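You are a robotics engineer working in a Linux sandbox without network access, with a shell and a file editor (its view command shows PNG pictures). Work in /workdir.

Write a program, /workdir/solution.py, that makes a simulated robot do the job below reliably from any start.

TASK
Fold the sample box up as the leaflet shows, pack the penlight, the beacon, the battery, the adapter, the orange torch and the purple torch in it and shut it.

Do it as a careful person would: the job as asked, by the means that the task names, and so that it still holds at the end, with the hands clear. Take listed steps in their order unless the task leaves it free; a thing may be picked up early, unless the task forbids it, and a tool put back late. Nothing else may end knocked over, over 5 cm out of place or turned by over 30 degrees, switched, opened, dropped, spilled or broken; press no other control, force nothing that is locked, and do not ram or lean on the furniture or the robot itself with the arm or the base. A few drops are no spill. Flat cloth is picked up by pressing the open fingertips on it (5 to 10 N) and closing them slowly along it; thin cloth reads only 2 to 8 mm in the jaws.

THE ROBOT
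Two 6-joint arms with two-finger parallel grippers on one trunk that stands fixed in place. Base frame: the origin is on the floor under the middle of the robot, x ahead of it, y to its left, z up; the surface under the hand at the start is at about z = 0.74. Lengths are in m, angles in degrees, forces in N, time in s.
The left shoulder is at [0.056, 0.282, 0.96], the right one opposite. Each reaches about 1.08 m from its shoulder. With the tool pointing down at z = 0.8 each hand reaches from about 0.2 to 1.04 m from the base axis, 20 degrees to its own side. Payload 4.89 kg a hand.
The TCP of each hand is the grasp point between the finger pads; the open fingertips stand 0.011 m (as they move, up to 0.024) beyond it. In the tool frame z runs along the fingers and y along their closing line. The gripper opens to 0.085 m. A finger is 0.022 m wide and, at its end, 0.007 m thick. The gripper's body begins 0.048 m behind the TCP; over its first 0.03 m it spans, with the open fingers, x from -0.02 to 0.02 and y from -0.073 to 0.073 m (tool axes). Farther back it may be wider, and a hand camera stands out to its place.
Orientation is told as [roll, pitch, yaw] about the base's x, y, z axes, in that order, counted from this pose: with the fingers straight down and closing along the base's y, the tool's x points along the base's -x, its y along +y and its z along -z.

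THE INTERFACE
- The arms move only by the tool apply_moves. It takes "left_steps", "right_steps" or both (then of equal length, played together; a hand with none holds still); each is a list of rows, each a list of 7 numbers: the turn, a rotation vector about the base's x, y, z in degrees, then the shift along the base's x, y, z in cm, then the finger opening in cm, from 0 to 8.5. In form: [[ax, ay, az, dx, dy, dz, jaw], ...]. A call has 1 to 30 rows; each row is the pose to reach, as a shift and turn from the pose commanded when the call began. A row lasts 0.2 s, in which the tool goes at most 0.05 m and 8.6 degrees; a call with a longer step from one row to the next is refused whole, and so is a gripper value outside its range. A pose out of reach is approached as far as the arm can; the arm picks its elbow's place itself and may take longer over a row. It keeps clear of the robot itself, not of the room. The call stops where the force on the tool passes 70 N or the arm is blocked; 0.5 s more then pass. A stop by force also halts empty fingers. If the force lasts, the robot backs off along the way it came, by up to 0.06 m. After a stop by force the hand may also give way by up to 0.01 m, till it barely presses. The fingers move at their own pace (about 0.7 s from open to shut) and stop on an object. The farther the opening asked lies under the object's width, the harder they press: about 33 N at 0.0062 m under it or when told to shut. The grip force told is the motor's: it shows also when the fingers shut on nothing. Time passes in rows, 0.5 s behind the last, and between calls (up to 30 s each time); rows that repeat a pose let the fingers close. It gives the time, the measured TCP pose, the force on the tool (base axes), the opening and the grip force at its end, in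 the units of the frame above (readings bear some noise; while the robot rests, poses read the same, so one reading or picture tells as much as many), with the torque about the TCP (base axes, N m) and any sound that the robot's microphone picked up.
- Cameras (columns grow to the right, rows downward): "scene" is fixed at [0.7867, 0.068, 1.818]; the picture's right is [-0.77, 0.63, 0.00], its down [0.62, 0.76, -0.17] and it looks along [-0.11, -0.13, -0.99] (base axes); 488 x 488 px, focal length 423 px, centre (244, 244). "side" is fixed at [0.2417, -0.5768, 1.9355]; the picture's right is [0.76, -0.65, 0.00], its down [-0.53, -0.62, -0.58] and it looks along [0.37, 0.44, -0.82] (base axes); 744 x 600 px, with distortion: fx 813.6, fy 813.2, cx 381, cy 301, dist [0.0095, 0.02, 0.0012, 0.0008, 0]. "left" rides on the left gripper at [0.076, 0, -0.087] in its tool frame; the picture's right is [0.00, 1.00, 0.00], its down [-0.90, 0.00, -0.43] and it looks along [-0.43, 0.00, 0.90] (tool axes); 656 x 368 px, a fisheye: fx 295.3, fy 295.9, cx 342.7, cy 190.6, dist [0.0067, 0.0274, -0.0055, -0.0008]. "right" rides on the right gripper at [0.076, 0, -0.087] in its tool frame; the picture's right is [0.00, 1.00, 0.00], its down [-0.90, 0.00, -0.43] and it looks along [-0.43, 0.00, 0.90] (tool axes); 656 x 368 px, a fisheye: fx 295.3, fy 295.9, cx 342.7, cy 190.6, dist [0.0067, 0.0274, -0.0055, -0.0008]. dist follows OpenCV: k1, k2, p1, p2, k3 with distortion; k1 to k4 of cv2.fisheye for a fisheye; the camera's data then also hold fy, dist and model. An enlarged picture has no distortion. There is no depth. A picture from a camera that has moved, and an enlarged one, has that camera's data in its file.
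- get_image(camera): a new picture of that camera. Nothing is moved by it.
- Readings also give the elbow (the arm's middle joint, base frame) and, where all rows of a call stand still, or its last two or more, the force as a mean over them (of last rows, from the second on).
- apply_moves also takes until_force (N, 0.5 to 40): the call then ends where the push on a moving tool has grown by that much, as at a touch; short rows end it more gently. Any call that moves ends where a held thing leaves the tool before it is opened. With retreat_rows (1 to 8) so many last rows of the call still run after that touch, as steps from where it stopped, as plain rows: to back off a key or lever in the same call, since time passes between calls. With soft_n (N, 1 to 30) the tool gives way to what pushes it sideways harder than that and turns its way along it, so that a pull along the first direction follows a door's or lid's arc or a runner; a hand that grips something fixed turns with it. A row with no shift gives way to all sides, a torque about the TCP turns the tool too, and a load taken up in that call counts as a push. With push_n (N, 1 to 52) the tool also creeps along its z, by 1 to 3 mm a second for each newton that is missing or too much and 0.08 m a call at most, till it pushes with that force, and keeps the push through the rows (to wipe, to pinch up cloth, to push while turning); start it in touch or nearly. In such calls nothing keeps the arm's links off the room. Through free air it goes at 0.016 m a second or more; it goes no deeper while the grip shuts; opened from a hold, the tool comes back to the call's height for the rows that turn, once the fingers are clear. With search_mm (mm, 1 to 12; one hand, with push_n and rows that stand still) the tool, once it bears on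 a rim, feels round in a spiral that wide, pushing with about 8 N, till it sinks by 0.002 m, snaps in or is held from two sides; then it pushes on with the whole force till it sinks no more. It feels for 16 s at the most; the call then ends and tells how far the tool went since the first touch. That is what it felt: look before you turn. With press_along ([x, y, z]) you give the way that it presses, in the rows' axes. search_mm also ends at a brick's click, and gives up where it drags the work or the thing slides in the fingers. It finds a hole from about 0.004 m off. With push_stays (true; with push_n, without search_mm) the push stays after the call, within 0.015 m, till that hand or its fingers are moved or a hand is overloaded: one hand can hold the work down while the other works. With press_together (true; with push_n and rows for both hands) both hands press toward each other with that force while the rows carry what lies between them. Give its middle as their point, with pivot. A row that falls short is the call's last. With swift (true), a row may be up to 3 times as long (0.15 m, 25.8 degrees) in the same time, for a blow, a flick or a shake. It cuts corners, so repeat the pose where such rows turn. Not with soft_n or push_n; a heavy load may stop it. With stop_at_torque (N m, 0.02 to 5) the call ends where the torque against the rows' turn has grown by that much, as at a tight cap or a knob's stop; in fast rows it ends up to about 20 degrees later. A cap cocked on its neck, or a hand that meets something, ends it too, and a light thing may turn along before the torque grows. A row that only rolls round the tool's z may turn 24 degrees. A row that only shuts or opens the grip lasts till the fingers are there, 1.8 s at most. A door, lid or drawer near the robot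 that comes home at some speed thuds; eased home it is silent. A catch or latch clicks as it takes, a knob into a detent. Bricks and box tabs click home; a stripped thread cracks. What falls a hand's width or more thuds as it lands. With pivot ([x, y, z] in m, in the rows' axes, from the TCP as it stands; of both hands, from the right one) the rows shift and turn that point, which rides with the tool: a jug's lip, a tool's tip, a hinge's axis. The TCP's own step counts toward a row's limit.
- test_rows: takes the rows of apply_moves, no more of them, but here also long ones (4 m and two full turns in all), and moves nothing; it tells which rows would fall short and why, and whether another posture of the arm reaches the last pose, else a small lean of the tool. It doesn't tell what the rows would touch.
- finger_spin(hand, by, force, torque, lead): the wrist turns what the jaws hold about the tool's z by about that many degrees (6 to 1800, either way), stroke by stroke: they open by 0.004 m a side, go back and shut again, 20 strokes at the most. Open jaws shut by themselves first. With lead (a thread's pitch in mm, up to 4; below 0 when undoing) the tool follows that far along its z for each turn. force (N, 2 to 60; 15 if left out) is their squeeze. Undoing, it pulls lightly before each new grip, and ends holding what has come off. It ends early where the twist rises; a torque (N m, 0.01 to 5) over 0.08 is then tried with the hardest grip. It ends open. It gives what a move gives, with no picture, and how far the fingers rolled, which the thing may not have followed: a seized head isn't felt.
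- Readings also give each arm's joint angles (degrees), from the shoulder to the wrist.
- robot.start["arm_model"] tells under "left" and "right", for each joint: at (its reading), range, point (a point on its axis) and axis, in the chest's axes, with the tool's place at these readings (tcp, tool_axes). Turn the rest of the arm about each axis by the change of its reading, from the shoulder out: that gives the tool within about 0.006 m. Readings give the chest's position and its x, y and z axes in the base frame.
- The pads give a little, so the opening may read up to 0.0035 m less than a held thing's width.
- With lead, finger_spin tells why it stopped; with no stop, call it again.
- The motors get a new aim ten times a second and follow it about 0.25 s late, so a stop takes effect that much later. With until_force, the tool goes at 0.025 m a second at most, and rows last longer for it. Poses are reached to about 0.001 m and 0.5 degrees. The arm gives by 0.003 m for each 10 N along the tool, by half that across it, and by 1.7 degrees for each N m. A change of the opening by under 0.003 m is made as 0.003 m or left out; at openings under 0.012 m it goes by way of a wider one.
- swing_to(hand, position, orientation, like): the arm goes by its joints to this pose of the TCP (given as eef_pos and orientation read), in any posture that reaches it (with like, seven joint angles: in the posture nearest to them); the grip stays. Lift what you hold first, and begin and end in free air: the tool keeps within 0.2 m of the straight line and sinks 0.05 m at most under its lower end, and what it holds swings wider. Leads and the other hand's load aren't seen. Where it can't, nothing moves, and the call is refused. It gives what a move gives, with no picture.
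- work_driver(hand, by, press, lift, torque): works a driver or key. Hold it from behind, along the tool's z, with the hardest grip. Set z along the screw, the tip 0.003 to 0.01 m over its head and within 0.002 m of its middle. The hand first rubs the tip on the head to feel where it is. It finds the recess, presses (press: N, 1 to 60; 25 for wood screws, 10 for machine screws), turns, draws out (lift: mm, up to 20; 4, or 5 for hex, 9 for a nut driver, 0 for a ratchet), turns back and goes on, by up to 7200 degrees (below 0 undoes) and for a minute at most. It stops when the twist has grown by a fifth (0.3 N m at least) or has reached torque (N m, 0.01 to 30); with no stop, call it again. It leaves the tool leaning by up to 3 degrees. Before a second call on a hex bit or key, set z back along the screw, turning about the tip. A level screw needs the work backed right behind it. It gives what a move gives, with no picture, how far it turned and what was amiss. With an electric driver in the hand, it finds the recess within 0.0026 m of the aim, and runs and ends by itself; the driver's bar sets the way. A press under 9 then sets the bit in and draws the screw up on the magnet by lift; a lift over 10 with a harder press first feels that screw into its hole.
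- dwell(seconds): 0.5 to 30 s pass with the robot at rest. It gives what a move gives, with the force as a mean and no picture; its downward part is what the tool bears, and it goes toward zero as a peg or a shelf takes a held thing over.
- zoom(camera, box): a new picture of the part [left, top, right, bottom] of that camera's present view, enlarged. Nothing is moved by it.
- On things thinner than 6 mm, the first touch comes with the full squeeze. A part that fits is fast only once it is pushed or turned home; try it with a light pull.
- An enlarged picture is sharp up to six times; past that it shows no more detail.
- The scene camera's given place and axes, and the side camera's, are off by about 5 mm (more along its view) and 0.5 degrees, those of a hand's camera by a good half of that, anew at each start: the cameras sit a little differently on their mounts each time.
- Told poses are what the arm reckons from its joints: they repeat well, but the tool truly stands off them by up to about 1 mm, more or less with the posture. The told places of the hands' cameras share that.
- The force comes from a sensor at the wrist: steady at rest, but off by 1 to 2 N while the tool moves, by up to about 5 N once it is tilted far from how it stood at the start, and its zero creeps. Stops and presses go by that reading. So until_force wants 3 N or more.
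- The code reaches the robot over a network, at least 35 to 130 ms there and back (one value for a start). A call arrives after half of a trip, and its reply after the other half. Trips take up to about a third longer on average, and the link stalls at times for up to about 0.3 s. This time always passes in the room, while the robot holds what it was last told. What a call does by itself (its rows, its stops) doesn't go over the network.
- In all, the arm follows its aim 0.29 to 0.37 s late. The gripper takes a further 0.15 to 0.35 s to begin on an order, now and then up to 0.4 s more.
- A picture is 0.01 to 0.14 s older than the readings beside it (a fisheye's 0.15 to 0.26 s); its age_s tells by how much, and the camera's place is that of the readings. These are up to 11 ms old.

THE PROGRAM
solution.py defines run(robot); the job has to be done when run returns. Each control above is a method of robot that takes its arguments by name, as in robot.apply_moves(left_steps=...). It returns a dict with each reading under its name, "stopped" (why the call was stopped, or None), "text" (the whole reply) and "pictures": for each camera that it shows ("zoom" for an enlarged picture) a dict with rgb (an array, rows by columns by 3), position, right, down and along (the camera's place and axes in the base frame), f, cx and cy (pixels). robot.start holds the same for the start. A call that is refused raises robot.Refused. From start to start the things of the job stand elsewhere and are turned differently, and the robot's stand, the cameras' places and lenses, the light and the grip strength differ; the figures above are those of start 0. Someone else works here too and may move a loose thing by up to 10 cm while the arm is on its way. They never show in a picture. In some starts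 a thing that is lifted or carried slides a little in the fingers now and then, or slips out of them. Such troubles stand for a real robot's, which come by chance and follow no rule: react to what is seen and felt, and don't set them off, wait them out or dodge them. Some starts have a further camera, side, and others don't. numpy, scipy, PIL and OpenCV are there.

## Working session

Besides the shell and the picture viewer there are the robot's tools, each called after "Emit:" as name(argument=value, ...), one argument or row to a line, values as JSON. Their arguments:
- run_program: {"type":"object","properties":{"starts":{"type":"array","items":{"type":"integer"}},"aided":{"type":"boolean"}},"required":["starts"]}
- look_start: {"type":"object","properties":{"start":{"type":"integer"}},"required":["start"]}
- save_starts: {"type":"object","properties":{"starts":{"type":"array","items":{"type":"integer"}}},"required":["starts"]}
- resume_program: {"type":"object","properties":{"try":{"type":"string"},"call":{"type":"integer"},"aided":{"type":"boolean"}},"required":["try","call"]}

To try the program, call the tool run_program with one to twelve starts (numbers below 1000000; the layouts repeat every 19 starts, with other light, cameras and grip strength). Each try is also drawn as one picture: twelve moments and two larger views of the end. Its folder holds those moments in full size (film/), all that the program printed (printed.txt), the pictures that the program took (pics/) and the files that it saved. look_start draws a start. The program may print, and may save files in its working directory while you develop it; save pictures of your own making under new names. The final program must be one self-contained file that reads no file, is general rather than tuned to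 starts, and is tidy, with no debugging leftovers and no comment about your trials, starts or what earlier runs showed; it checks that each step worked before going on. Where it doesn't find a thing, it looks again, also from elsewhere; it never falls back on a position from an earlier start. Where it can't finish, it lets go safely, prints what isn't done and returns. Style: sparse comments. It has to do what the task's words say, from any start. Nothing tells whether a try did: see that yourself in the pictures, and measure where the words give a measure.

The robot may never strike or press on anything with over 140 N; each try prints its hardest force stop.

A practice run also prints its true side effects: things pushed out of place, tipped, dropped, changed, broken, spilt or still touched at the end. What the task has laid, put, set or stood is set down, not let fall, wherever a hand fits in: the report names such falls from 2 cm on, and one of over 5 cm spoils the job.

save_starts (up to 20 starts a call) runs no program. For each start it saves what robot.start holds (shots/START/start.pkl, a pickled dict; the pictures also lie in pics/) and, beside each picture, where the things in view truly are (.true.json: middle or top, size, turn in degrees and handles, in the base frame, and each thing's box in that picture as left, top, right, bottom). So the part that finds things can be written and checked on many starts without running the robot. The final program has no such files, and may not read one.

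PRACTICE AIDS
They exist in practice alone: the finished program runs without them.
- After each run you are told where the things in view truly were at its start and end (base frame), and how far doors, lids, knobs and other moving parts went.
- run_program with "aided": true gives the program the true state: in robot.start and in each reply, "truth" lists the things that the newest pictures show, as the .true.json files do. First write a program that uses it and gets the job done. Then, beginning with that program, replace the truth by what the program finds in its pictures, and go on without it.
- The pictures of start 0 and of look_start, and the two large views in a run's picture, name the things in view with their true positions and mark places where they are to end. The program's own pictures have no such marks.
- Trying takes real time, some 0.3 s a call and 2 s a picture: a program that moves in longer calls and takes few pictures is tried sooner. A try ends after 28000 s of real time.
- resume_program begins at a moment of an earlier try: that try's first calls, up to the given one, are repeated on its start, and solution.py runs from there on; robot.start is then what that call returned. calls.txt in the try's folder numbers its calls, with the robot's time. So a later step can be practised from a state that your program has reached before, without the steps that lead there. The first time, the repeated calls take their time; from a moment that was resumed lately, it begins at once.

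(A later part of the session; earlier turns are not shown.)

Emit:
run_program(
  starts=[0,4,5,6,9,10,13,15],
  aided=true,
)

```text
start 0: the program ran to its end; ended at 840 s after 424 calls; force stops 0; side effects: none; picture: runs/052_start0/film.png
truly, at the start (base frame, m): sample box middle [0.8, -0.042, 0.741], turned 7.0 degrees; penlight middle [0.579, 0.196, 0.749], turned -118.0 degrees; sample box inside top [0.8, -0.04, 0.743], turned 7.0 degrees; beacon middle [0.918, 0.212, 0.753], turned 97.0 degrees; battery middle [0.7, 0.375, 0.748], turned -42.0 degrees; adapter middle [0.718, -0.4, 0.751], turned -104.0 degrees; torch middle [0.652, -0.242, 0.751], turned -15.0 degrees; torch middle [0.754, -0.304, 0.751], turned -12.0 degrees; sample box left lid wing middle [0.674, 0.176, 0.741], turned to 0.0 degrees (shut 90.0, open 0.0); sample box left front ear middle [0.704, -0.171, 0.741], turned to -0.0 degrees (shut 90.0, open 0.0); sample box lid flap middle [0.762, 0.29, 0.741], turned to 0.0 degrees (shut 90.0, open 0.0); sample box inner wall middle [0.82, -0.212, 0.741], turned to -0.0 degrees (shut 90.0, open 0.0); sample box lid middle [0.774, 0.184, 0.741], turned to 0.0 degrees (shut 90.0, open 0.0); sample box wall top middle [0.817, -0.185, 0.741], turned to -0.0 degrees (shut 90.0, open 0.0); sample box left back ear middle [0.677, 0.061, 0.741], turned to 0.0 degrees (shut 90.0, open 0.0); sample box front wall middle [0.814, -0.157, 0.741], turned to -0.0 degrees (shut 90.0, open 0.0)
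truly, at the end (base frame, m): sample box middle [0.753, -0.079, 0.741], turned 6.0 degrees; penlight middle [0.745, -0.015, 0.752], turned -173.0 degrees; sample box inside top [0.752, -0.078, 0.743], turned 6.0 degrees; beacon middle [0.77, -0.129, 0.756], turned 13.0 degrees; battery middle [0.801, -0.093, 0.751], turned 3.0 degrees; adapter middle [0.708, -0.106, 0.754], turned -176.0 degrees; sample box wall top middle [0.762, -0.167, 0.791], turned to 87.6 degrees (shut 90.0, open 0.0); sample box front wall middle [0.762, -0.171, 0.766], turned to 89.4 degrees (shut 90.0, open 0.0); sample box left front ear middle [0.705, -0.173, 0.766], turned to 89.6 degrees (shut 90.0, open 0.0); sample box inner wall middle [0.761, -0.164, 0.767], turned to 91.6 degrees (shut 90.0, open 0.0); sample box lid flap middle [0.761, -0.159, 0.77], turned to 87.0 degrees (shut 90.0, open 0.0); sample box right front ear middle [0.818, -0.162, 0.766], turned to 89.6 degrees (shut 90.0, open 0.0); short cell middle [0.795, -0.6, 0.748], turned 10.0 degrees; white gear middle [0.715, -0.635, 0.746], turned -90.0 degrees; short cell middle [0.79, -0.65, 0.748], turned -40.0 degrees; bottom case middle [0.875, -0.623, 0.756], turned -88.0 degrees
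truly, parts that move: sample box left lid wing turns from 90 (shut) to 0 (open) degrees: 0 at the start, 0 to 154.6 on the way, 92.1 at the end; sample box left front ear turns from 90 (shut) to 0 (open) degrees: -0 at the start, -74.3 to 146.6 on the way, 89.6 at the end; sample box lid flap turns from 90 (shut) to 0 (open) degrees: 0 at the start, 0 to 102.1 on the way, 87 at the end; sample box inner wall turns from 90 (shut) to 0 (open) degrees: -0 at the start, -0 to 105.3 on the way, 91.6 at the end; sample box lid turns from 90 (shut) to 0 (open) degrees: 0 at the start, -0.3 to 92.6 on the way, 92.6 at the end; sample box wall top turns from 90 (shut) to 0 (open) degrees: -0 at the start, -0 to 97.5 on the way, 87.6 at the end; sample box left back ear turns from 90 (shut) to 0 (open) degrees: 0 at the start, -74.2 to 157.5 on the way, 93.4 at the end; sample box front wall turns from 90 (shut) to 0 (open) degrees: -0 at the start, -0 to 90.4 on the way, 89.4 at the end
done

start 4: the program ran to its end; ended at 746 s after 370 calls; force stops 0; side effects: none; picture: runs/052_start4/film.png
truly, at the start (base frame, m): sample box middle [0.643, -0.09, 0.741], turned 13.0 degrees; penlight middle [0.774, 0.275, 0.749], turned -144.0 degrees; sample box inside top [0.643, -0.089, 0.743], turned 13.0 degrees; beacon middle [0.793, 0.175, 0.753], turned 6.0 degrees; battery middle [1.008, 0.333, 0.748], turned 150.0 degrees; adapter middle [0.692, -0.411, 0.751], turned -34.0 degrees; torch middle [0.584, -0.33, 0.751], turned -22.0 degrees; torch middle [0.784, -0.342, 0.751], turned -26.0 degrees; sample box left front ear middle [0.562, -0.23, 0.741], turned to -0.0 degrees (shut 90.0, open 0.0); sample box left side middle [0.535, -0.116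, 0.741], turned to 0.0 degrees (shut 90.0, open 0.0); sample box right lid wing middle [0.689, 0.157, 0.741], turned to 0.0 degrees (shut 90.0, open 0.0); sample box front wall middle [0.67, -0.204, 0.741], turned to -0.0 degrees (shut 90.0, open 0.0); sample box lid flap middle [0.566, 0.234, 0.741], turned to 0.0 degrees (shut 90.0, open 0.0); sample box lid middle [0.591, 0.131, 0.741], turned to 0.0 degrees (shut 90.0, open 0.0); sample box wall top middle [0.676, -0.231, 0.741], turned to -0.0 degrees (shut 90.0, open 0.0); sample box inner wall middle [0.682, -0.257, 0.741], turned to 0.0 degrees (shut 90.0, open 0.0)
truly, at the end (base frame, m): sample box middle [0.648, -0.091, 0.741], turned 13.0 degrees; penlight middle [0.632, -0.029, 0.752], turned -166.0 degrees; sample box inside top [0.647, -0.089, 0.743], turned 13.0 degrees; beacon middle [0.67, -0.139, 0.756], turned -43.0 degrees; battery middle [0.694, -0.1, 0.751], turned -169.0 degrees; adapter middle [0.625, -0.12, 0.754], turned 11.0 degrees; torch middle [0.603, -0.077, 0.754], turned 14.0 degrees; torch middle [0.676, -0.06, 0.754], turned 14.0 degrees; sample box wall top middle [0.668, -0.177, 0.791], turned to 87.7 degrees (shut 90.0, open 0.0); sample box front wall middle [0.668, -0.181, 0.766], turned to 89.4 degrees (shut 90.0, open 0.0); sample box left front ear middle [0.612, -0.19, 0.766], turned to 89.6 degrees (shut 90.0, open 0.0); sample box inner wall middle [0.667, -0.174, 0.767], turned to 91.5 degrees (shut 90.0, open 0.0); sample box lid flap middle [0.666, -0.169, 0.769], turned to 86.8 degrees (shut 90.0, open 0.0); sample box right front ear middle [0.723, -0.164, 0.766], turned to 89.6 degrees (shut 90.0, open 0.0); short cell middle [0.745, -0.65, 0.748], turned 10.0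 degrees; sample box lid middle [0.646, -0.084, 0.79], turned to 92.8 degrees (shut 90.0, open 0.0)
truly, parts that move: sample box left front ear turns from 90 (shut) to 0 (open) degrees: -0 at the start, -74.1 to 147.1 on the way, 89.6 at the end; sample box left side turns from 90 (shut) to 0 (open) degrees: 0 at the start, 0 to 159.5 on the way, 90 at the end; sample box right lid wing turns from 90 (shut) to 0 (open) degrees: 0 at the start, 0 to 154.8 on the way, 92.2 at the end; sample box front wall turns from 90 (shut) to 0 (open) degrees: -0 at the start, -0 to 90.5 on the way, 89.4 at the end; sample box lid flap turns from 90 (shut) to 0 (open) degrees: 0 at the start, 0 to 103.2 on the way, 86.8 at the end; sample box lid turns from 90 (shut) to 0 (open) degrees: 0 at the start, -0.4 to 92.8 on the way, 92.8 at the end; sample box wall top turns from 90 (shut) to 0 (open) degrees: -0 at the start, -0 to 97.9 on the way, 87.7 at the end; sample box inner wall turns from 90 (shut) to 0 (open) degrees: 0 at the start, 0 to 103.3 on the way, 91.5 at the end
done

start 5: the program ran to its end; ended at 810 s after 426 calls; force stops 0; side effects: none; picture: runs/052_start5/film.png
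truly, at the start (base frame, m): sample box middle [0.764, -0.169, 0.741], turned -19.0 degrees; penlight middle [0.729, 0.263, 0.749], turned -85.0 degrees; sample box inside top [0.764, -0.167, 0.743], turned -19.0 degrees; beacon middle [0.647, 0.1, 0.753], turned 21.0 degrees; battery middle [0.959, 0.237, 0.748], turned -12.0 degrees; adapter middle [0.975, -0.218, 0.751], turned 65.0 degrees; torch middle [0.648, -0.426, 0.751], turned -24.0 degrees; torch middle [0.889, -0.458, 0.751], turned 33.0 degrees; sample box inner wall middle [0.707, -0.331, 0.741], turned to 0.0 degrees (shut 90.0, open 0.0); sample box wall top middle [0.716, -0.305, 0.741], turned to -0.0 degrees (shut 90.0, open 0.0); sample box left front ear middle [0.62, -0.243, 0.741], turned to -0.0 degrees (shut 90.0, open 0.0); sample box front wall middle [0.725, -0.279, 0.741], turned to -0.0 degrees (shut 90.0, open 0.0); sample box right front ear middle [0.829, -0.317, 0.741], turned to -0.0 degrees (shut 90.0, open 0.0); sample box left lid wing middle [0.745, 0.082, 0.741], turned to 0.0 degrees (shut 90.0, open 0.0); sample box left side middle [0.659, -0.132, 0.741], turned to 0.0 degrees (shut 90.0, open 0.0); sample box right side middle [0.869, -0.206, 0.741], turned to 0.0 degrees (shut 90.0, open 0.0)
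truly, at the end (base frame, m): sample box middle [0.721, -0.014, 0.741], turned -22.0 degrees; penlight middle [0.743, 0.048, 0.752], turned -22.0 degrees; sample box inside top [0.721, -0.013, 0.743], turned -22.0 degrees; beacon middle [0.953, 0.318, 0.753], turned -4.0 degrees; battery middle [0.949, 0.266, 0.748], turned -57.0 degrees; adapter middle [0.975, -0.218, 0.751], turned 65.0 degrees; torch middle [0.648, -0.426, 0.751], turned -24.0 degrees; torch middle [0.889, -0.458, 0.751], turned 33.0 degrees; sample box lid flap middle [0.821, 0.234, 0.899], turned to 44.5 degrees (shut 90.0, open 0.0); sample box right lid wing middle [0.867, 0.13, 0.843], turned to 91.9 degrees (shut 90.0, open 0.0); sample box lid middle [0.795, 0.169, 0.826], turned to -0.4 degrees (shut 90.0, open 0.0); sample box left lid wing middle [0.716, 0.191, 0.843], turned to 91.8 degrees (shut 90.0, open 0.0); sample box wall top middle [0.688, -0.097, 0.791], turned to 87.2 degrees (shut 90.0, open 0.0); sample box front wall middle [0.687, -0.1, 0.766], turned to 89.4 degrees (shut 90.0, open 0.0); sample box left front ear middle [0.635, -0.075, 0.766], turned to 89.6 degrees (shut 90.0, open 0.0); sample box inner wall middle [0.689, -0.093, 0.767], turned to 92.0 degrees (shut 90.0, open 0.0)
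truly, parts that move: sample box inner wall turns from 90 (shut) to 0 (open) degrees: 0 at the start, 0 to 105.8 on the way, 92 at the end; sample box wall top turns from 90 (shut) to 0 (open) degrees: -0 at the start, -0.1 to 97.2 on the way, 87.2 at the end; sample box left front ear turns from 90 (shut) to 0 (open) degrees: -0 at the start, -73.2 to 150.1 on the way, 89.6 at the end; sample box front wall turns from 90 (shut) to 0 (open) degrees: -0 at the start, -0 to 90.5 on the way, 89.4 at the end; sample box right front ear turns from 90 (shut) to 0 (open) degrees: -0 at the start, -71.5 to 142.9 on the way, 89.6 at the end; sample box left lid wing turns from 90 (shut) to 0 (open) degrees: 0 at the start, 0 to 154 on the way, 91.8 at the end; sample box left side turns from 90 (shut) to 0 (open) degrees: 0 at the start, 0 to 159.2 on the way, 90 at the end; sample box right side turns from 90 (shut) to 0 (open) degrees: 0 at the start, 0 to 158.6 on the way, 90 at the end
Trouble: the beacon could not be picked up
Trouble: the beacon could not be picked up
Trouble: the beacon could not be picked up
FAILED packing

start 6: the program ran to its end; ended at 911 s after 456 calls; force stops 0; side effects: none; picture: runs/052_start6/film.png
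truly, at the start (base frame, m): sample box middle [0.719, -0.106, 0.741], turned 24.0 degrees; penlight middle [0.786, 0.272, 0.749], turned 163.0 degrees; sample box inside top [0.718, -0.104, 0.743], turned 24.0 degrees; beacon middle [1.005, 0.156, 0.753], turned -125.0 degrees; battery middle [0.881, 0.093, 0.748], turned 170.0 degrees; adapter middle [0.835, -0.398, 0.751], turned 26.0 degrees; torch middle [0.616, -0.428, 0.751], turned -21.0 degrees; torch middle [0.856, -0.307, 0.751], turned -13.0 degrees; sample box lid flap middle [0.585, 0.2, 0.741], turned to 0.0 degrees (shut 90.0, open 0.0); sample box left lid wing middle [0.533, 0.065, 0.741], turned to 0.0 degrees (shut 90.0, open 0.0); sample box lid middle [0.627, 0.102, 0.741], turned to 0.0 degrees (shut 90.0, open 0.0); sample box left front ear middle [0.664, -0.258, 0.741], turned to -0.0 degrees (shut 90.0, open 0.0); sample box right lid wing middle [0.719, 0.146, 0.741], turned to 0.0 degrees (shut 90.0, open 0.0); sample box left back ear middle [0.571, -0.044, 0.741], turned to 0.0 degrees (shut 90.0, open 0.0); sample box back wall middle [0.672, 0.001, 0.741], turned to -0.0 degrees (shut 90.0, open 0.0); sample box inner wall middle [0.788, -0.263, 0.741], turned to 0.0 degrees (shut 90.0, open 0.0)
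truly, at the end (base frame, m): sample box middle [0.723, -0.105, 0.741], turned 24.0 degrees; penlight middle [0.694, -0.047, 0.752], turned -154.0 degrees; sample box inside top [0.723, -0.103, 0.743], turned 24.0 degrees; beacon middle [0.754, -0.148, 0.756], turned 171.0 degrees; battery middle [0.769, -0.104, 0.751], turned -158.0 degrees; adapter middle [0.706, -0.137, 0.754], turned 23.0 degrees; torch middle [0.675, -0.098, 0.754], turned 25.0 degrees; torch middle [0.744, -0.069, 0.754], turned 26.0 degrees; sample box wall top middle [0.759, -0.186, 0.791], turned to 87.2 degrees (shut 90.0, open 0.0); sample box front wall middle [0.761, -0.189, 0.766], turned to 89.4 degrees (shut 90.0, open 0.0); sample box left front ear middle [0.707, -0.209, 0.766], turned to 89.6 degrees (shut 90.0, open 0.0); sample box inner wall middle [0.758, -0.182, 0.767], turned to 92.0 degrees (shut 90.0, open 0.0); sample box lid flap middle [0.756, -0.178, 0.769], turned to 86.8 degrees (shut 90.0, open 0.0); sample box right front ear middle [0.812, -0.162, 0.766], turned to 89.6 degrees (shut 90.0, open 0.0); leaflet middle [1.028, -0.171, 0.873], turned -89.0 degrees; sample box lid middle [0.72, -0.098, 0.79], turned to 92.9 degrees (shut 90.0, open 0.0)
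truly, parts that move: sample box lid flap turns from 90 (shut) to 0 (open) degrees: 0 at the start, 0 to 106 on the way, 86.8 at the end; sample box left lid wing turns from 90 (shut) to 0 (open) degrees: 0 at the start, 0 to 154.1 on the way, 91.8 at the end; sample box lid turns from 90 (shut) to 0 (open) degrees: 0 at the start, -0.3 to 92.9 on the way, 92.9 at the end; sample box left front ear turns from 90 (shut) to 0 (open) degrees: -0 at the start, -74.5 to 148.7 on the way, 89.6 at the end; sample box right lid wing turns from 90 (shut) to 0 (open) degrees: 0 at the start, 0 to 155.6 on the way, 92.7 at the end; sample box left back ear turns from 90 (shut) to 0 (open) degrees: 0 at the start, -74.5 to 158.7 on the way, 94.5 at the end; sample box back wall turns from 90 (shut) to 0 (open) degrees: -0 at the start, -0.2 to 90.6 on the way, 87.5 at the end; sample box inner wall turns from 90 (shut) to 0 (open) degrees: 0 at the start, 0 to 109 on the way, 92 at the end
Trouble: the adapter is not to be seen
done

start 9: the program ran to its end; ended at 813 s after 396 calls; force stops 0; side effects: none; picture: runs/052_start9/film.png
truly, at the start (base frame, m): sample box middle [0.694, 0.009, 0.741], turned -7.0 degrees; penlight middle [0.625, 0.428, 0.749], turned -39.0 degrees; sample box inside top [0.694, 0.01, 0.743], turned -7.0 degrees; beacon middle [0.807, 0.423, 0.753], turned 71.0 degrees; battery middle [0.894, 0.204, 0.748], turned -98.0 degrees; adapter middle [0.935, 0.01, 0.751], turned 51.0 degrees; torch middle [0.62, -0.229, 0.751], turned -4.0 degrees; torch middle [0.869, -0.204, 0.751], turned 3.0 degrees; sample box left lid wing middle [0.621, 0.25, 0.741], turned to 0.0 degrees (shut 90.0, open 0.0); sample box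 lid middle [0.721, 0.234, 0.741], turned to 0.0 degrees (shut 90.0, open 0.0); sample box lid flap middle [0.734, 0.34, 0.741], turned to 0.0 degrees (shut 90.0, open 0.0); sample box left front ear middle [0.57, -0.095, 0.741], turned to -0.0 degrees (shut 90.0, open 0.0); sample box wall top middle [0.677, -0.134, 0.741], turned to -0.0 degrees (shut 90.0, open 0.0); sample box front wall middle [0.68, -0.107, 0.741], turned to -0.0 degrees (shut 90.0, open 0.0); sample box inner wall middle [0.674, -0.162, 0.741], turned to 0.0 degrees (shut 90.0, open 0.0); sample box left back ear middle [0.598, 0.137, 0.741], turned to 0.0 degrees (shut 90.0, open 0.0)
truly, at the end (base frame, m): sample box middle [0.699, 0.006, 0.741], turned -6.0 degrees; penlight middle [0.703, 0.073, 0.752], turned -6.0 degrees; sample box inside top [0.699, 0.008, 0.743], turned -6.0 degrees; beacon middle [0.704, -0.048, 0.756], turned -26.0 degrees; battery middle [0.742, -0.017, 0.751], turned -8.0 degrees; adapter middle [0.668, -0.013, 0.754], turned -8.0 degrees; torch middle [0.66, 0.035, 0.754], turned -2.0 degrees; torch middle [0.735, 0.026, 0.754], turned -2.0 degrees; sample box wall top middle [0.689, -0.082, 0.791], turned to 89.9 degrees (shut 90.0, open 0.0); sample box front wall middle [0.688, -0.085, 0.766], turned to 89.4 degrees (shut 90.0, open 0.0); sample box left front ear middle [0.632, -0.075, 0.766], turned to 89.6 degrees (shut 90.0, open 0.0); sample box inner wall middle [0.689, -0.078, 0.766], turned to 89.3 degrees (shut 90.0, open 0.0); sample box lid flap middle [0.69, -0.073, 0.77], turned to 86.9 degrees (shut 90.0, open 0.0); sample box right front ear middle [0.746, -0.088, 0.766], turned to 89.6 degrees (shut 90.0, open 0.0); sample box lid middle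 [0.699, 0.013, 0.79], turned to 92.7 degrees (shut 90.0, open 0.0); sample box left side middle [0.613, 0.016, 0.766], turned to 90.0 degrees (shut 90.0, open 0.0)
truly, parts that move: sample box left lid wing turns from 90 (shut) to 0 (open) degrees: 0 at the start, 0 to 155.3 on the way, 92.6 at the end; sample box lid turns from 90 (shut) to 0 (open) degrees: 0 at the start, -0.3 to 92.7 on the way, 92.7 at the end; sample box lid flap turns from 90 (shut) to 0 (open) degrees: 0 at the start, 0 to 107.5 on the way, 86.9 at the end; sample box left front ear turns from 90 (shut) to 0 (open) degrees: -0 at the start, -75.4 to 150.7 on the way, 89.6 at the end; sample box wall top turns from 90 (shut) to 0 (open) degrees: -0 at the start, -0 to 97.5 on the way, 89.9 at the end; sample box front wall turns from 90 (shut) to 0 (open) degrees: -0 at the start, -0 to 90.4 on the way, 89.4 at the end; sample box inner wall turns from 90 (shut) to 0 (open) degrees: 0 at the start, 0 to 106.3 on the way, 89.3 at the end; sample box left back ear turns from 90 (shut) to 0 (open) degrees: 0 at the start, -75.4 to 161.1 on the way, 95.9 at the end
done

start 10: the program crashed; ended at 236 s after 128 calls; force stops 1, the hardest at 70 N; side effects: none; picture: runs/052_start10/film.png
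truly, at the start (base frame, m): sample box middle [0.75, -0.064, 0.741], turned -11.0 degrees; penlight middle [0.787, 0.436, 0.749], turned 111.0 degrees; sample box inside top [0.75, -0.063, 0.743], turned -11.0 degrees; beacon middle [0.677, 0.442, 0.753], turned -161.0 degrees; battery middle [0.908, 0.336, 0.748], turned 71.0 degrees; adapter middle [0.953, 0.0, 0.751], turned -143.0 degrees; torch middle [0.6, -0.267, 0.751], turned -11.0 degrees; torch middle [0.71, -0.289, 0.751], turned -16.0 degrees; sample box left front ear middle [0.619, -0.159, 0.741], turned to -0.0 degrees (shut 90.0, open 0.0); sample box inner wall middle [0.718, -0.233, 0.741], turned to 0.0 degrees (shut 90.0, open 0.0); sample box wall top middle [0.723, -0.206, 0.741], turned to -0.0 degrees (shut 90.0, open 0.0); sample box front wall middle [0.728, -0.179, 0.741], turned to -0.0 degrees (shut 90.0, open 0.0); sample box left side middle [0.641, -0.044, 0.741], turned to 0.0 degrees (shut 90.0, open 0.0); sample box right front ear middle [0.837, -0.2, 0.741], turned to -0.0 degrees (shut 90.0, open 0.0); sample box right side middle [0.859, -0.085, 0.741], turned to 0.0 degrees (shut 90.0, open 0.0); sample box lid flap middle [0.812, 0.264, 0.741], turned to 0.0 degrees (shut 90.0, open 0.0)
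truly, at the end (base frame, m): sample box middle [0.724, -0.053, 0.741], turned -11.0 degrees; penlight middle [0.787, 0.436, 0.749], turned 111.0 degrees; sample box inside top [0.724, -0.051, 0.743], turned -11.0 degrees; beacon middle [0.677, 0.442, 0.753], turned -161.0 degrees; battery middle [0.908, 0.336, 0.748], turned 71.0 degrees; adapter middle [0.94, 0.243, 0.751], turned -143.0 degrees; torch middle [0.6, -0.267, 0.751], turned -11.0 degrees; torch middle [0.703, -0.32, 0.751], turned -14.0 degrees; sample box inner wall middle [0.693, -0.221, 0.742], turned to -0.0 degrees (shut 90.0, open 0.0); sample box wall top middle [0.698, -0.195, 0.742], turned to -0.0 degrees (shut 90.0, open 0.0); sample box lid flap middle [0.786, 0.275, 0.741], turned to 0.0 degrees (shut 90.0, open 0.0); sample box front wall middle [0.703, -0.167, 0.742], turned to 0.4 degrees (shut 90.0, open 0.0); sample box left front ear middle [0.593, -0.148, 0.742], turned to 0.4 degrees (shut 90.0, open 0.0); sample box right front ear middle [0.812, -0.189, 0.742], turned to 0.3 degrees (shut 90.0, open 0.0); sample box lid middle [0.766, 0.171, 0.742], turned to -0.0 degrees (shut 90.0, open 0.0); sample box left lid wing middle [0.667, 0.192, 0.742], turned to 0.0 degrees (shut 90.0, open 0.0)
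truly, parts that move: sample box left front ear turns from 90 (shut) to 0 (open) degrees: -0 at the start, -0 to 0.4 on the way, 0.4 at the end; sample box inner wall turns from 90 (shut) to 0 (open) degrees: 0 at the start, 0 to 0 on the way, -0 at the end; sample box wall top turns from 90 (shut) to 0 (open) degrees: -0 at the start, -0 to -0 on the way, -0 at the end; sample box front wall turns from 90 (shut) to 0 (open) degrees: -0 at the start, -0 to 0.4 on the way, 0.4 at the end; sample box left side turns from 90 (shut) to 0 (open) degrees: 0 at the start, 0 to 0.2 on the way, 0 at the end; sample box right front ear turns from 90 (shut) to 0 (open) degrees: -0 at the start, -0 to 0.3 on the way, 0.3 at the end; sample box right side turns from 90 (shut) to 0 (open) degrees: 0 at the start, 0 to 0.3 on the way, 0.3 at the end; sample box lid flap turns from 90 (shut) to 0 (open) degrees: 0 at the start, 0 to 0 on the way, 0 at the end
Trouble: the right arm stopped: stopped in row 4 (left hand): the force on the tool passed its limit at 70 N (the readings are from after the stop); the commanded pose is now the measured one
Traceback (most recent call last):
  File "solution.py", line 1439, in run
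    if not carry_out(b, _traced(step), creases): print('FAILED', title); return
           ~~~~~~~~~^^^^^^^^^^^^^^^^^^^^^^^^^^^
  File "solution.py", line 1311, in carry_out
    bench.review(creases)
    ~~~~~~~~~~~~^^^^^^^^^
  File "solution.py", line 634, in review
    self.note(self.locate(*self.arms, unknown=unknown))
              ~~~~~~~~~~~^^^^^^^^^^^^^^^^^^^^^^^^^^^^^
  File "solution.py", line 1368, in g
    out = f(*a, **k); after(out, *a, **k); return out
  File "solution.py", line 618, in locate
    box = min((box.with_folds({name: angle}) for angle in (box.folds[name], *range(0, 101, 10))),
                                                           ~~~~~~~~~^^^^^^
KeyError: 'near side'

start 13: the program ran to its end; ended at 780 s after 388 calls; force stops 0; side effects: none; picture: runs/052_start13/film.png
truly, at the start (base frame, m): sample box middle [0.696, 0.012, 0.741], turned -18.0 degrees; penlight middle [0.64, 0.393, 0.749], turned -23.0 degrees; sample box inside top [0.696, 0.014, 0.743], turned -18.0 degrees; beacon middle [0.905, 0.109, 0.753], turned 83.0 degrees; battery middle [0.929, 0.362, 0.748], turned -21.0 degrees; adapter middle [0.87, -0.182, 0.751], turned -12.0 degrees; torch middle [0.663, -0.265, 0.751], turned -18.0 degrees; torch middle [0.607, -0.349, 0.751], turned 28.0 degrees; sample box left lid wing middle [0.669, 0.263, 0.741], turned to 0.0 degrees (shut 90.0, open 0.0); sample box inner wall middle [0.644, -0.151, 0.741], turned to 0.0 degrees (shut 90.0, open 0.0); sample box lid flap middle [0.797, 0.33, 0.741], turned to 0.0 degrees (shut 90.0, open 0.0); sample box lid middle [0.764, 0.229, 0.741], turned to 0.0 degrees (shut 90.0, open 0.0); sample box wall top middle [0.652, -0.125, 0.741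], turned to -0.0 degrees (shut 90.0, open 0.0); sample box right front ear middle [0.766, -0.133, 0.741], turned to -0.0 degrees (shut 90.0, open 0.0); sample box left back ear middle [0.625, 0.156, 0.741], turned to 0.0 degrees (shut 90.0, open 0.0); sample box front wall middle [0.66, -0.098, 0.741], turned to -0.0 degrees (shut 90.0, open 0.0)
truly, at the end (base frame, m): sample box middle [0.701, 0.009, 0.741], turned -17.0 degrees; penlight middle [0.719, 0.074, 0.752], turned -17.0 degrees; sample box inside top [0.702, 0.011, 0.743], turned -17.0 degrees; beacon middle [0.699, -0.043, 0.756], turned -27.0 degrees; battery middle [0.74, -0.022, 0.751], turned -20.0 degrees; adapter middle [0.668, -0.003, 0.754], turned -19.0 degrees; torch middle [0.67, 0.045, 0.754], turned -17.0 degrees; torch middle [0.741, 0.023, 0.754], turned -16.0 degrees; sample box wall top middle [0.675, -0.076, 0.791], turned to 88.8 degrees (shut 90.0, open 0.0); sample box front wall middle [0.674, -0.079, 0.766], turned to 89.4 degrees (shut 90.0, open 0.0); sample box left front ear middle [0.621, -0.059, 0.766], turned to 89.6 degrees (shut 90.0, open 0.0); sample box inner wall middle [0.676, -0.072, 0.767], turned to 90.4 degrees (shut 90.0, open 0.0); sample box lid flap middle [0.678, -0.068, 0.77], turned to 86.9 degrees (shut 90.0, open 0.0); sample box right front ear middle [0.73, -0.092, 0.766], turned to 89.6 degrees (shut 90.0, open 0.0); sample box lid middle [0.703, 0.016, 0.79], turned to 92.7 degrees (shut 90.0, open 0.0); sample box left lid wing middle [0.625, 0.037, 0.771], turned to 92.2 degrees (shut 90.0, open 0.0)
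truly, parts that move: sample box left lid wing turns from 90 (shut) to 0 (open) degrees: 0 at the start, 0 to 154.7 on the way, 92.2 at the end; sample box inner wall turns from 90 (shut) to 0 (open) degrees: 0 at the start, 0 to 104 on the way, 90.4 at the end; sample box lid flap turns from 90 (shut) to 0 (open) degrees: 0 at the start, 0 to 105.5 on the way, 86.9 at the end; sample box lid turns from 90 (shut) to 0 (open) degrees: 0 at the start, -0.4 to 92.7 on the way, 92.7 at the end; sample box wall top turns from 90 (shut) to 0 (open) degrees: -0 at the start, -0 to 97.9 on the way, 88.8 at the end; sample box right front ear turns from 90 (shut) to 0 (open) degrees: -0 at the start, -72.7 to 142 on the way, 89.6 at the end; sample box left back ear turns from 90 (shut) to 0 (open) degrees: 0 at the start, -73.7 to 155.8 on the way, 89.6 at the end; sample box front wall turns from 90 (shut) to 0 (open) degrees: -0 at the start, -0 to 90.5 on the way, 89.4 at the end
done

start 15: the program ran to its end; ended at 755 s after 364 calls; force stops 0; side effects: none; picture: runs/052_start15/film.png
truly, at the start (base frame, m): sample box middle [0.743, -0.067, 0.741], turned 18.0 degrees; penlight middle [0.816, 0.341, 0.749], turned 121.0 degrees; sample box inside top [0.742, -0.066, 0.743], turned 18.0 degrees; beacon middle [0.889, 0.145, 0.753], turned 0.0 degrees; battery middle [0.657, 0.352, 0.748], turned -178.0 degrees; adapter middle [0.773, -0.317, 0.751], turned 176.0 degrees; torch middle [0.613, -0.281, 0.751], turned -6.0 degrees; torch middle [0.825, -0.394, 0.751], turned -4.0 degrees; sample box lid flap middle [0.639, 0.25, 0.741], turned to 0.0 degrees (shut 90.0, open 0.0); sample box lid middle [0.672, 0.149, 0.741], turned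 to 0.0 degrees (shut 90.0, open 0.0); sample box right lid wing middle [0.767, 0.183, 0.741], turned to 0.0 degrees (shut 90.0, open 0.0); sample box left lid wing middle [0.575, 0.12, 0.741], turned to 0.0 degrees (shut 90.0, open 0.0); sample box left front ear middle [0.674, -0.214, 0.741], turned to -0.0 degrees (shut 90.0, open 0.0); sample box back wall middle [0.706, 0.043, 0.741], turned to -0.0 degrees (shut 90.0, open 0.0); sample box inner wall middle [0.796, -0.231, 0.741], turned to 0.0 degrees (shut 90.0, open 0.0); sample box wall top middle [0.787, -0.205, 0.741], turned to -0.0 degrees (shut 90.0, open 0.0)
truly, at the end (base frame, m): sample box middle [0.734, -0.067, 0.741], turned 18.0 degrees; penlight middle [0.713, -0.004, 0.752], turned -161.0 degrees; sample box inside top [0.734, -0.065, 0.743], turned 18.0 degrees; beacon middle [0.76, -0.113, 0.756], turned -73.0 degrees; battery middle [0.779, -0.07, 0.751], turned -163.0 degrees; adapter middle [0.698, -0.099, 0.754], turned -164.0 degrees; torch middle [0.689, -0.055, 0.754], turned 21.0 degrees; torch middle [0.758, -0.032, 0.754], turned 21.0 degrees; sample box wall top middle [0.761, -0.151, 0.791], turned to 87.9 degrees (shut 90.0, open 0.0); sample box front wall middle [0.762, -0.154, 0.766], turned to 89.4 degrees (shut 90.0, open 0.0); sample box left front ear middle [0.706, -0.168, 0.766], turned to 89.6 degrees (shut 90.0, open 0.0); sample box inner wall middle [0.76, -0.147, 0.767], turned to 91.2 degrees (shut 90.0, open 0.0); sample box lid flap middle [0.758, -0.143, 0.769], turned to 86.8 degrees (shut 90.0, open 0.0); sample box right front ear middle [0.815, -0.134, 0.766], turned to 89.6 degrees (shut 90.0, open 0.0); sample box lid middle [0.732, -0.06, 0.79],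 turned to 92.8 degrees (shut 90.0, open 0.0); sample box left side middle [0.652, -0.093, 0.766], turned to 90.0 degrees (shut 90.0, open 0.0)
truly, parts that move: sample box lid flap turns from 90 (shut) to 0 (open) degrees: 0 at the start, 0 to 103.7 on the way, 86.8 at the end; sample box lid turns from 90 (shut) to 0 (open) degrees: 0 at the start, -0.4 to 92.8 on the way, 92.8 at the end; sample box right lid wing turns from 90 (shut) to 0 (open) degrees: 0 at the start, 0 to 155.3 on the way, 92.5 at the end; sample box left lid wing turns from 90 (shut) to 0 (open) degrees: 0 at the start, 0 to 153.7 on the way, 91.6 at the end; sample box left front ear turns from 90 (shut) to 0 (open) degrees: -0 at the start, -74.7 to 148.9 on the way, 89.6 at the end; sample box back wall turns from 90 (shut) to 0 (open) degrees: -0 at the start, -0.2 to 90.6 on the way, 87.5 at the end; sample box inner wall turns from 90 (shut) to 0 (open) degrees: 0 at the start, 0 to 108.8 on the way, 91.2 at the end; sample box wall top turns from 90 (shut) to 0 (open) degrees: -0 at the start, -0 to 97.4 on the way, 87.9 at the end
done
```

```bash
cd /workdir/dev; python3 br.py last8
```

```text
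Traceback (most recent call last):
  File "/workdir/dev/br.py", line 12, in <module>
    if m and float(m[1].split()[2]) > 50 and step in '17' and not last.get('press'): out.append(f'SLIP{call}[{m[1]}]')
             ~~~~~^^^^^^^^^^^^^^^^^
ValueError: could not convert string to float: '263.4]'
```

```bash
cd /workdir/dev; sed -i "s/m = re.search(r'\\\\\[(.\*)\\\\\]', l)/m = re.search(r'\\\\[(.*?)\\\\]', l)/" br.py; python3 br.py last8
```

```text
# 052_start0 |0@0 |1@18 mv:pen mv:bea mv:ora mv:pur slid[-60 -40 ] |2@91/144s ns95 fs94 |3@125 ns88 nfe87 fs89 ffe86 nbe94 fbe95 |4@164 cc |5@189 flap44 nw92 fw92 |6@236 back26 back39 |7@264/585s survey S1 pen[-2 65 12] S2 bea[11 -50 16] S3 bat[45 -15 11] FOUND338 ada[2.8 12.7] S4 ada[-47 -21 14] S5 tor[-40 24 14] S6 tor[33 25 14] |8@398/786s lid1 back88 lid91 flap87 done
# 052_start10 |0@0 missing ['adapter'] |1@18 FOUND60 ada[10.9 7.6] mv:pur FOUND83 ada[11.7 9.4] mv:ada slid[-30 10 ] |2@107/196s 
  !!118 the right arm stopped:  4 (left hand):  at 70 N  ['fold_sides:1074', 'fold_panels:1059', 'fold:1039', 'g:1368', 'peel:1013', 'press:510', 'move:503']
  
# 052_start13 |0@0 |1@18 SLIP26[67.3 135.5 75.1] 28:set beacon False dz 30.3 w0.0 mv:bea mv:bea |2@48/78s ns95 fs95 |3@82 ns87 nfe89 fs89 ffe84 nbe93 fbe96 |4@121 cc |5@146 flap45 nw92 fw93 |6@193 back26 back38 |7@222/524s survey S1 pen[-4 67 12] 271:set beacon True dz 3.1 w52.4 S2 bea[11 -51 16] ERR[2.7 0.2] S3 bat[45 -16 11] S4 ada[-30 -21 14] S5 tor[-42 25 14] S6 tor[32 25 14] |8@362/727s lid1 back88 lid93 flap87 done
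# 052_start15 |0@0 |1@18 slid[-20 0 ] |2@30/49s ns95 fs94 |3@64 ns88 nfe89 fs88 ffe86 nbe94 fbe94 |4@103 cc |5@128 flap45 nw92 fw93 |6@175 back26 back38 |7@204/496s survey S1 pen[-1 66 12] S2 bea[12 -52 16] S3 bat[42 -15 11] FOUND278 ada[11.5 -0. ] S4 ada[-45 -20 14] S5 tor[-41 24 14] S6 tor[33 25 14] |8@338/699s lid-1 back88 lid93 flap87 done
# 052_start4 |0@0 |1@18 mv:bat |2@34/57s ERR[0.3 -2.9] ns95 fs94 |3@68 ns88 nfe87 fs89 ffe86 nbe94 fbe95 |4@107 cc |5@132 flap44 nw91 fw92 |6@180 back26 back38 |7@209/495s survey S1 pen[-3 64 12] 253:set beacon True dz 4.1 w52.0 S2 bea[10 -50 16] S3 bat[41 -15 11] S4 ada[-28 -21 14] S5 tor[-42 24 14] S6 tor[33 25 14] |8@344/692s lid0 back87 lid93 flap87 done
# 052_start5 |0@0 |1@18 mv:pen mv:bea slid[-60 130 ] mv:bea 98:set battery True dz 12.0 w35.2 mv:bat slid[-10 60 ] |2@115/182s ns95 fs94 |3@149 ns88 nfe89 fs89 ffe85 nbe94 fbe94 |4@188 cc |5@213 flap45 nw92 fw92 |6@260 back25 back39 |7@288/618s survey S1 pen[-3 66 12] 
  !!340 the beacon could not be picked up ['pack:977', 'put_in_box:948', 'g:1368', 'pick_up:743']
   S1 
  !!381 the beacon could not be picked up ['pack:977', 'put_in_box:948', 'g:1368', 'pick_up:743']
   S1 
  !!422 the beacon could not be picked up ['pack:977', 'put_in_box:948', 'g:1368', 'pick_up:743']
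  
# 052_start6 |0@0 |1@18 |2@18/27s ns95 fs94 |3@52 ns88 nfe88 fs89 ffe86 nbe95 fbe94 |4@91 cc |5@116 flap44 nw92 fw93 |6@164 back26 back39 |7@193/478s survey S1 pen[-3 65 12] S2 bea[12 -51 16] S3 bat[44 -16 11] 
  !!332 the adapter is not to be seen ['pack:977', 'put_in_box:948', 'g:1368', 'pick_up:734', 'g:1368', 'find_item:724']
   S3 S4 ada[-29 -22 14] S5 tor[-41 25 14] S6 tor[34 24 14] |8@430/855s lid-3 back88 lid93 flap87 done
# 052_start9 |0@0 |1@18 mv:bat FOUND37 ada[-4.8 -5.2] mv:ada |2@49/83s ns95 fs94 |3@83 ns88 nfe90 fs89 ffe84 nbe96 fbe93 |4@121 cc |5@146 flap45 nw93 fw92 |6@193 back26 back39 |7@222/533s survey S1 pen[-3 66 12] S2 bea[13 -53 16] SLIP278[139.1 221.5 190.3] thud S2 S3 bat[47 -16 11] S4 ada[-26 -20 14] S5 tor[-41 24 14] S6 tor[34 23 14] |8@370/758s lid1 back88 lid93 flap87 done
```

```bash
cd /workdir/dev; python3 lg.py 052_start10 2 2 | cut -c1-150 | tail -16; python3 lg.py 052_start5 '' 1 | cut -c1-130 | tail -28;  python3 lg.py 052_start5 7 7 | cut -c1-130 | sed -n '22,36p'
```

```text
[108 201s] l 14 tip [-0.4 7.5 18.2] f [0.1 0. -0.2] j30
[109 203s] l 6 tip [-0.4 8.1 9. ] f [0.1 0.4 1.2] j30 until_force
[110 205s] l 5 tip [0.4 8.1 8.2] f [-12.2 1.4 43.1] j32 push
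[111 206s] l 3 tip [-0.4 8.2 8.2] f [-2.8 -1.2 41.1] j31 push push_stays
[112 210s] r 8 tip [19.5 -122.1 140.2] f [-0.8 -0.2 -0.2] o [-3.7 -1.2 41.1]
[114 211s] locate [721.6 -53.9 -10.7] err [0.8 -0.8] m214 c2
[115 214s] r 10 tip [-150.6 -5.1 9.2] f [0.1 0.5 0. ] o [-3.8 -1. 40.9]
[116 216s] r 7 tip [-150.3 -5.4 1.2] f [-1.1 0.7 1.3] until_force o [-3.6 -1.3 40.8]
[117 218s] r 7 tip [-147. -5.6 1.2] f [-0.2 -1.4 1.8] until_force o [-3.5 -1.1 40.9]
[118 219s] STOP  4 (left hand): the force on the tool passed its limit at 70 N 
[118 219s] r 5 tip [-144.4 -4.8 1.2] f [0.9 -0.4 2.1] push
[118 219s] FAILED the right arm stopped:  4 (left hand): the force on the tool passed its limit at 70 N 
[120 223s] r 6 tip [-145.3 -4.6 70.6] f [-0.5 0.3 -0.5]
[122 226s] l 6 tip [-0.3 41. 70. ] f [0.2 0. -0.5] j29
[123 230s] l 14 tip [-20. 399.9 240.2] f [0.1 -0.6 -0.2]
[124 233s] r 12 tip [-19.6 -300.1 180.7] f [-0.9 0.1 -0.3]
[34 55s] awkward beacon room 0 shift [-50. 150.]
[37 60s] found beacon [649.1 99.7] err [2.1 -0.3] size [43. 41.5] slant 0.35 doubt 0.5
[48 75s] found beacon [631.7 23.2] err [1.7 0.2] size [43. 41.5] slant 0.34 doubt 0.5
[51 82s] picked beacon left w43.5
[55 91s] set beacon True dz -0.1 w52.4
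[55 91s] relocated beacon [924. 316.] 0
[60 96s] locate [764.9 -169.1 -19.3] err [0.9 0.2] m936 c1
[65 109s] STOP  3 (right hand): the held thing left the tool
[66 110s] slid [-60. 130.]
[72 118s] locate [724.6 -65. -20.8] err [0.6 0.2] m759 c22
[72 118s] awkward beacon room 26 shift [-10. 60.]
[75 122s] found beacon [923.3 316.5] err [1.3 0.5] size [43. 41.5] slant 0.35 doubt 0.5
[78 128s] picked beacon left w43.5
[82 135s] set beacon True dz -1.1 w53.2
[82 135s] relocated beacon [948. 316.] 0
[87 140s] locate [724.7 -64.8 -20.8] err [0.6 0.5] m758 c22
[87 140s] awkward battery room 22 shift [-10. 60.]
[90 144s] found battery [959.7 237.3] err [0.7 0.3] size [49.3 28. ] slant 0.39 doubt 0.0
[93 149s] picked battery left w26.0
[98 158s] set battery True dz 12.0 w35.2
[98 158s] relocated battery [948. 268.] -45
[103 162s] locate [724.9 -65. -20.8] err [0.8 0.4] m767 c20
[108 174s] STOP  3 (right hand): the held thing left the tool
[109 175s] slid [-10. 60.]
[115 182s] locate [718.1 -11.5 -21.7] err [1.2 -0. ] m704 c10
[340 693s] FAILED the beacon could not be picked up ['pack:977', 'put_in_box:948', 'g:1368', 'pick_up:743']
[381 749s] FAILED the beacon could not be picked up ['pack:977', 'put_in_box:948', 'g:1368', 'pick_up:743']
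[422 804s] FAILED the beacon could not be picked up ['pack:977', 'put_in_box:948', 'g:1368', 'pick_up:743']
[310 652s] l 4 tip [-0.3 64.6 68.4] f [-0.8 -0.2 -0.2] j26
[310 652s] set penlight True dz 1.6 w26.4
[311 654s] l 7 tip [29.8 -30.5 160.2] f [-0.9 0.1 0.1]
[313 655s] locate [721.4 -14.5 -21.9] err [0.6 -0.3] m188 c0
[314 656s] l 5 tip [89.4 20.3 159.8] f [-0.6 -0.2 0.4]
[316 658s] locate [721.4 -14.2 -22. ] err [0.5 -0.1] m128 c3
[316 658s] survey pe pen[-3 66 12]
[317 662s] l 14 tip [86.8 391.6 132. ] f [-0.4 0. 0.3] j69
[319 663s] found beacon [953.6 317.9] err [0.6 -0.1] size [43.4 42.4] slant 0.36 doubt 0.0
[320 665s] l 5 tip [90.9 395.1 36.5] f [-0.7 -0.4 0.1] j68
[321 667s] l 8 tip [90.3 395.2 15.7] f [-0.8 0.6 2.4] j69 until_force
[322 669s] l 5 tip [90.2 394.8 64.9] f [-0.7 0.8 0. ] j69
[323 670s] l 4 tip [90.8 395.2 132.6] f [-0.9 0.2 0. ] j69
[325 671s] found beacon [953.5 317.8] err [0.5 -0.2] size [43. 41.5] slant 0.34 doubt 0.5
[326 673s] l 5 tip [90.6 395.1 37.5] f [-1. -0.1 0.2] j69
```

```bash
cd /workdir/dev; cat m.py; ls ../runs/052_start6/pics | tr '\n' ' ' | cut -c1-1500; python3 lg.py 052_start6 7 7 | cut -c1-110 | sed -n '/survey pebeba /,/FAILED/p' | head -30
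```

```text
import sys, glob, cv2, numpy as np, os
# montage: m.py run cols size [patterns]
run = sorted(glob.glob(f'/workdir/runs/{sys.argv[1]}*'))[-1] if sys.argv[1] != 'last' else max(glob.glob('/workdir/runs/*'), key=os.path.getmtime)
cols = int(sys.argv[2]); W = int(sys.argv[3])
fs = [f for p in (sys.argv[4:] or ['s*.png']) for f in sorted(glob.glob(run + '/' + p)) if f.endswith('png')]
ims = []
for f in fs:
    im = cv2.imread(f); im = cv2.resize(im, (W, int(im.shape[0] * W / im.shape[1])), interpolation=cv2.INTER_AREA if W < im.shape[1] else cv2.INTER_CUBIC)
    cv2.putText(im, os.path.basename(f)[:-4], (4, 16), 0, 0.55, (0, 0, 255), 2); ims.append(im)
rows = []
for i in range(0, len(ims), cols):
    r = ims[i:i + cols]; H = max(x.shape[0] for x in r)
    r = [np.pad(x, ((0, H - x.shape[0]), (0, 0), (0, 0))) for x in r] + [np.zeros((H, W, 3), np.uint8)] * (cols - len(r))
    rows.append(np.hstack(r))
cv2.imwrite('/workdir/tmp/a.png', np.vstack(rows)); print(run, len(ims))
000_left.json 000_left.png 000_right.json 000_right.png 000_scene.json 000_scene.png 000_side.json 000_side.png 003_left.json 003_left.png 007_right.json 007_right.png 011_right.json 011_right.png 014_right.json 014_right.png 018_left.json 018_left.png 022_left.json 022_left.png 031_right.json 031_right.png 067_right.json 067_right.png 084_right.json 084_right.png 096_left.json 096_left.png 112_left.json 112_left.png 124_right.json 124_right.png 153_left.json 153_left.png 196_left.json 196_left.png 205_left.json 205_left.png 218_left.json 218_left.png 228_left.json 228_left.png 233_right.json 233_right.png 236_right.json 236_right.png 241_left.json 241_left.png 247_left.json 247_left.png 249_right.json 249_right.png 256_left.json 256_left.png 260_left.json 260_left.png 264_right.json 264_right.png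 268_left.json 268_left.png 272_right.json 272_right.png 277_left.json 277_left.png 281_right.json 281_right.png 285_left.json 285_left.png 289_right.json 289_right.png 294_left.json 294_left.png 297_left.json 297_left.png 303_left.json 303_left.png 305_right.json 305_right.png 314_left.json 314_left.png 317_left.json 317_left.png 320_left.json 320_left.png 326_left.json 326_left.png 328_right.json 328_right.png 335_left.json 335_left.png 339_left.json 339_left.png 343_right.json 343_right.png 347_left.json 347_left.png 351_right.json 351_right.png 355_left.json 355_left.png 360_right.json 360_right.png 364_left.json 364_left.png 368_right.json 368_right.png 372_left.json 372_left.pn
[296 648s] survey pebeba bat[44 -16 11]
[297 651s] l 14 tip [-20.4 399.5 239.7] f [-0.4 0.1 -0.1]
[298 654s] r 4 tip [-17.4 -314.1 130.3] f [-0. -0.5 0.1] j58
[301 657s] r 4 tip [-20.2 -299. 180.4] f [0.5 -1.1 0.1]
[302 659s] l 7 tip [53.9 528. 289.5] f [-0. -0.5 -0.1] j85
[305 663s] l 7 tip [-20.5 399.9 239.7] f [-0.7 0.4 -0.9]
[306 666s] r 10 tip [-267.3 -203.3 290.2] f [0. -0.4 -0.8] j85
[309 671s] r 10 tip [-20.3 -299.4 180.8] f [-0.3 -0.4 0.3]
[310 673s] l 7 tip [-66.1 253.6 289.8] f [-0.1 0. -1. ] j85
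[313 678s] l 7 tip [-20. 399.9 239.7] f [-0.2 -0. -0.9]
[314 681s] r 14 tip [-146.6 71.4 289.6] f [0.4 -0.5 -0.1] j85
[317 687s] r 14 tip [-19.7 -299.5 180.5] f [-0.4 0.1 0.6]
[318 689s] l 10 tip [219.3 455.9 289.3] f [-1. 0.5 -0.3] j85
[321 694s] l 10 tip [-20.2 399.5 239.9] f [-0. 0.2 -1.1]
[322 696s] r 5 tip [-102.2 -276.3 289.4] f [-0.1 0.1 0.3] j85
[325 700s] r 5 tip [-19.9 -299. 180.4] f [-0.3 -0.3 0.6]
[326 703s] l 10 tip [98. 181. 289.7] f [-1.1 1.2 -0.3] j85
[329 708s] l 10 tip [-20. 400.1 240.3] f [0.1 -0.4 0. ]
[330 711s] r 11 tip [18.4 -1.3 289.8] f [-0.2 -0.4 0.3] j85
[332 712s] FAILED the adapter is not to be seen ['pack:977', 'put_in_box:948', 'g:1368', 'pick_up:734', 'g:136
```

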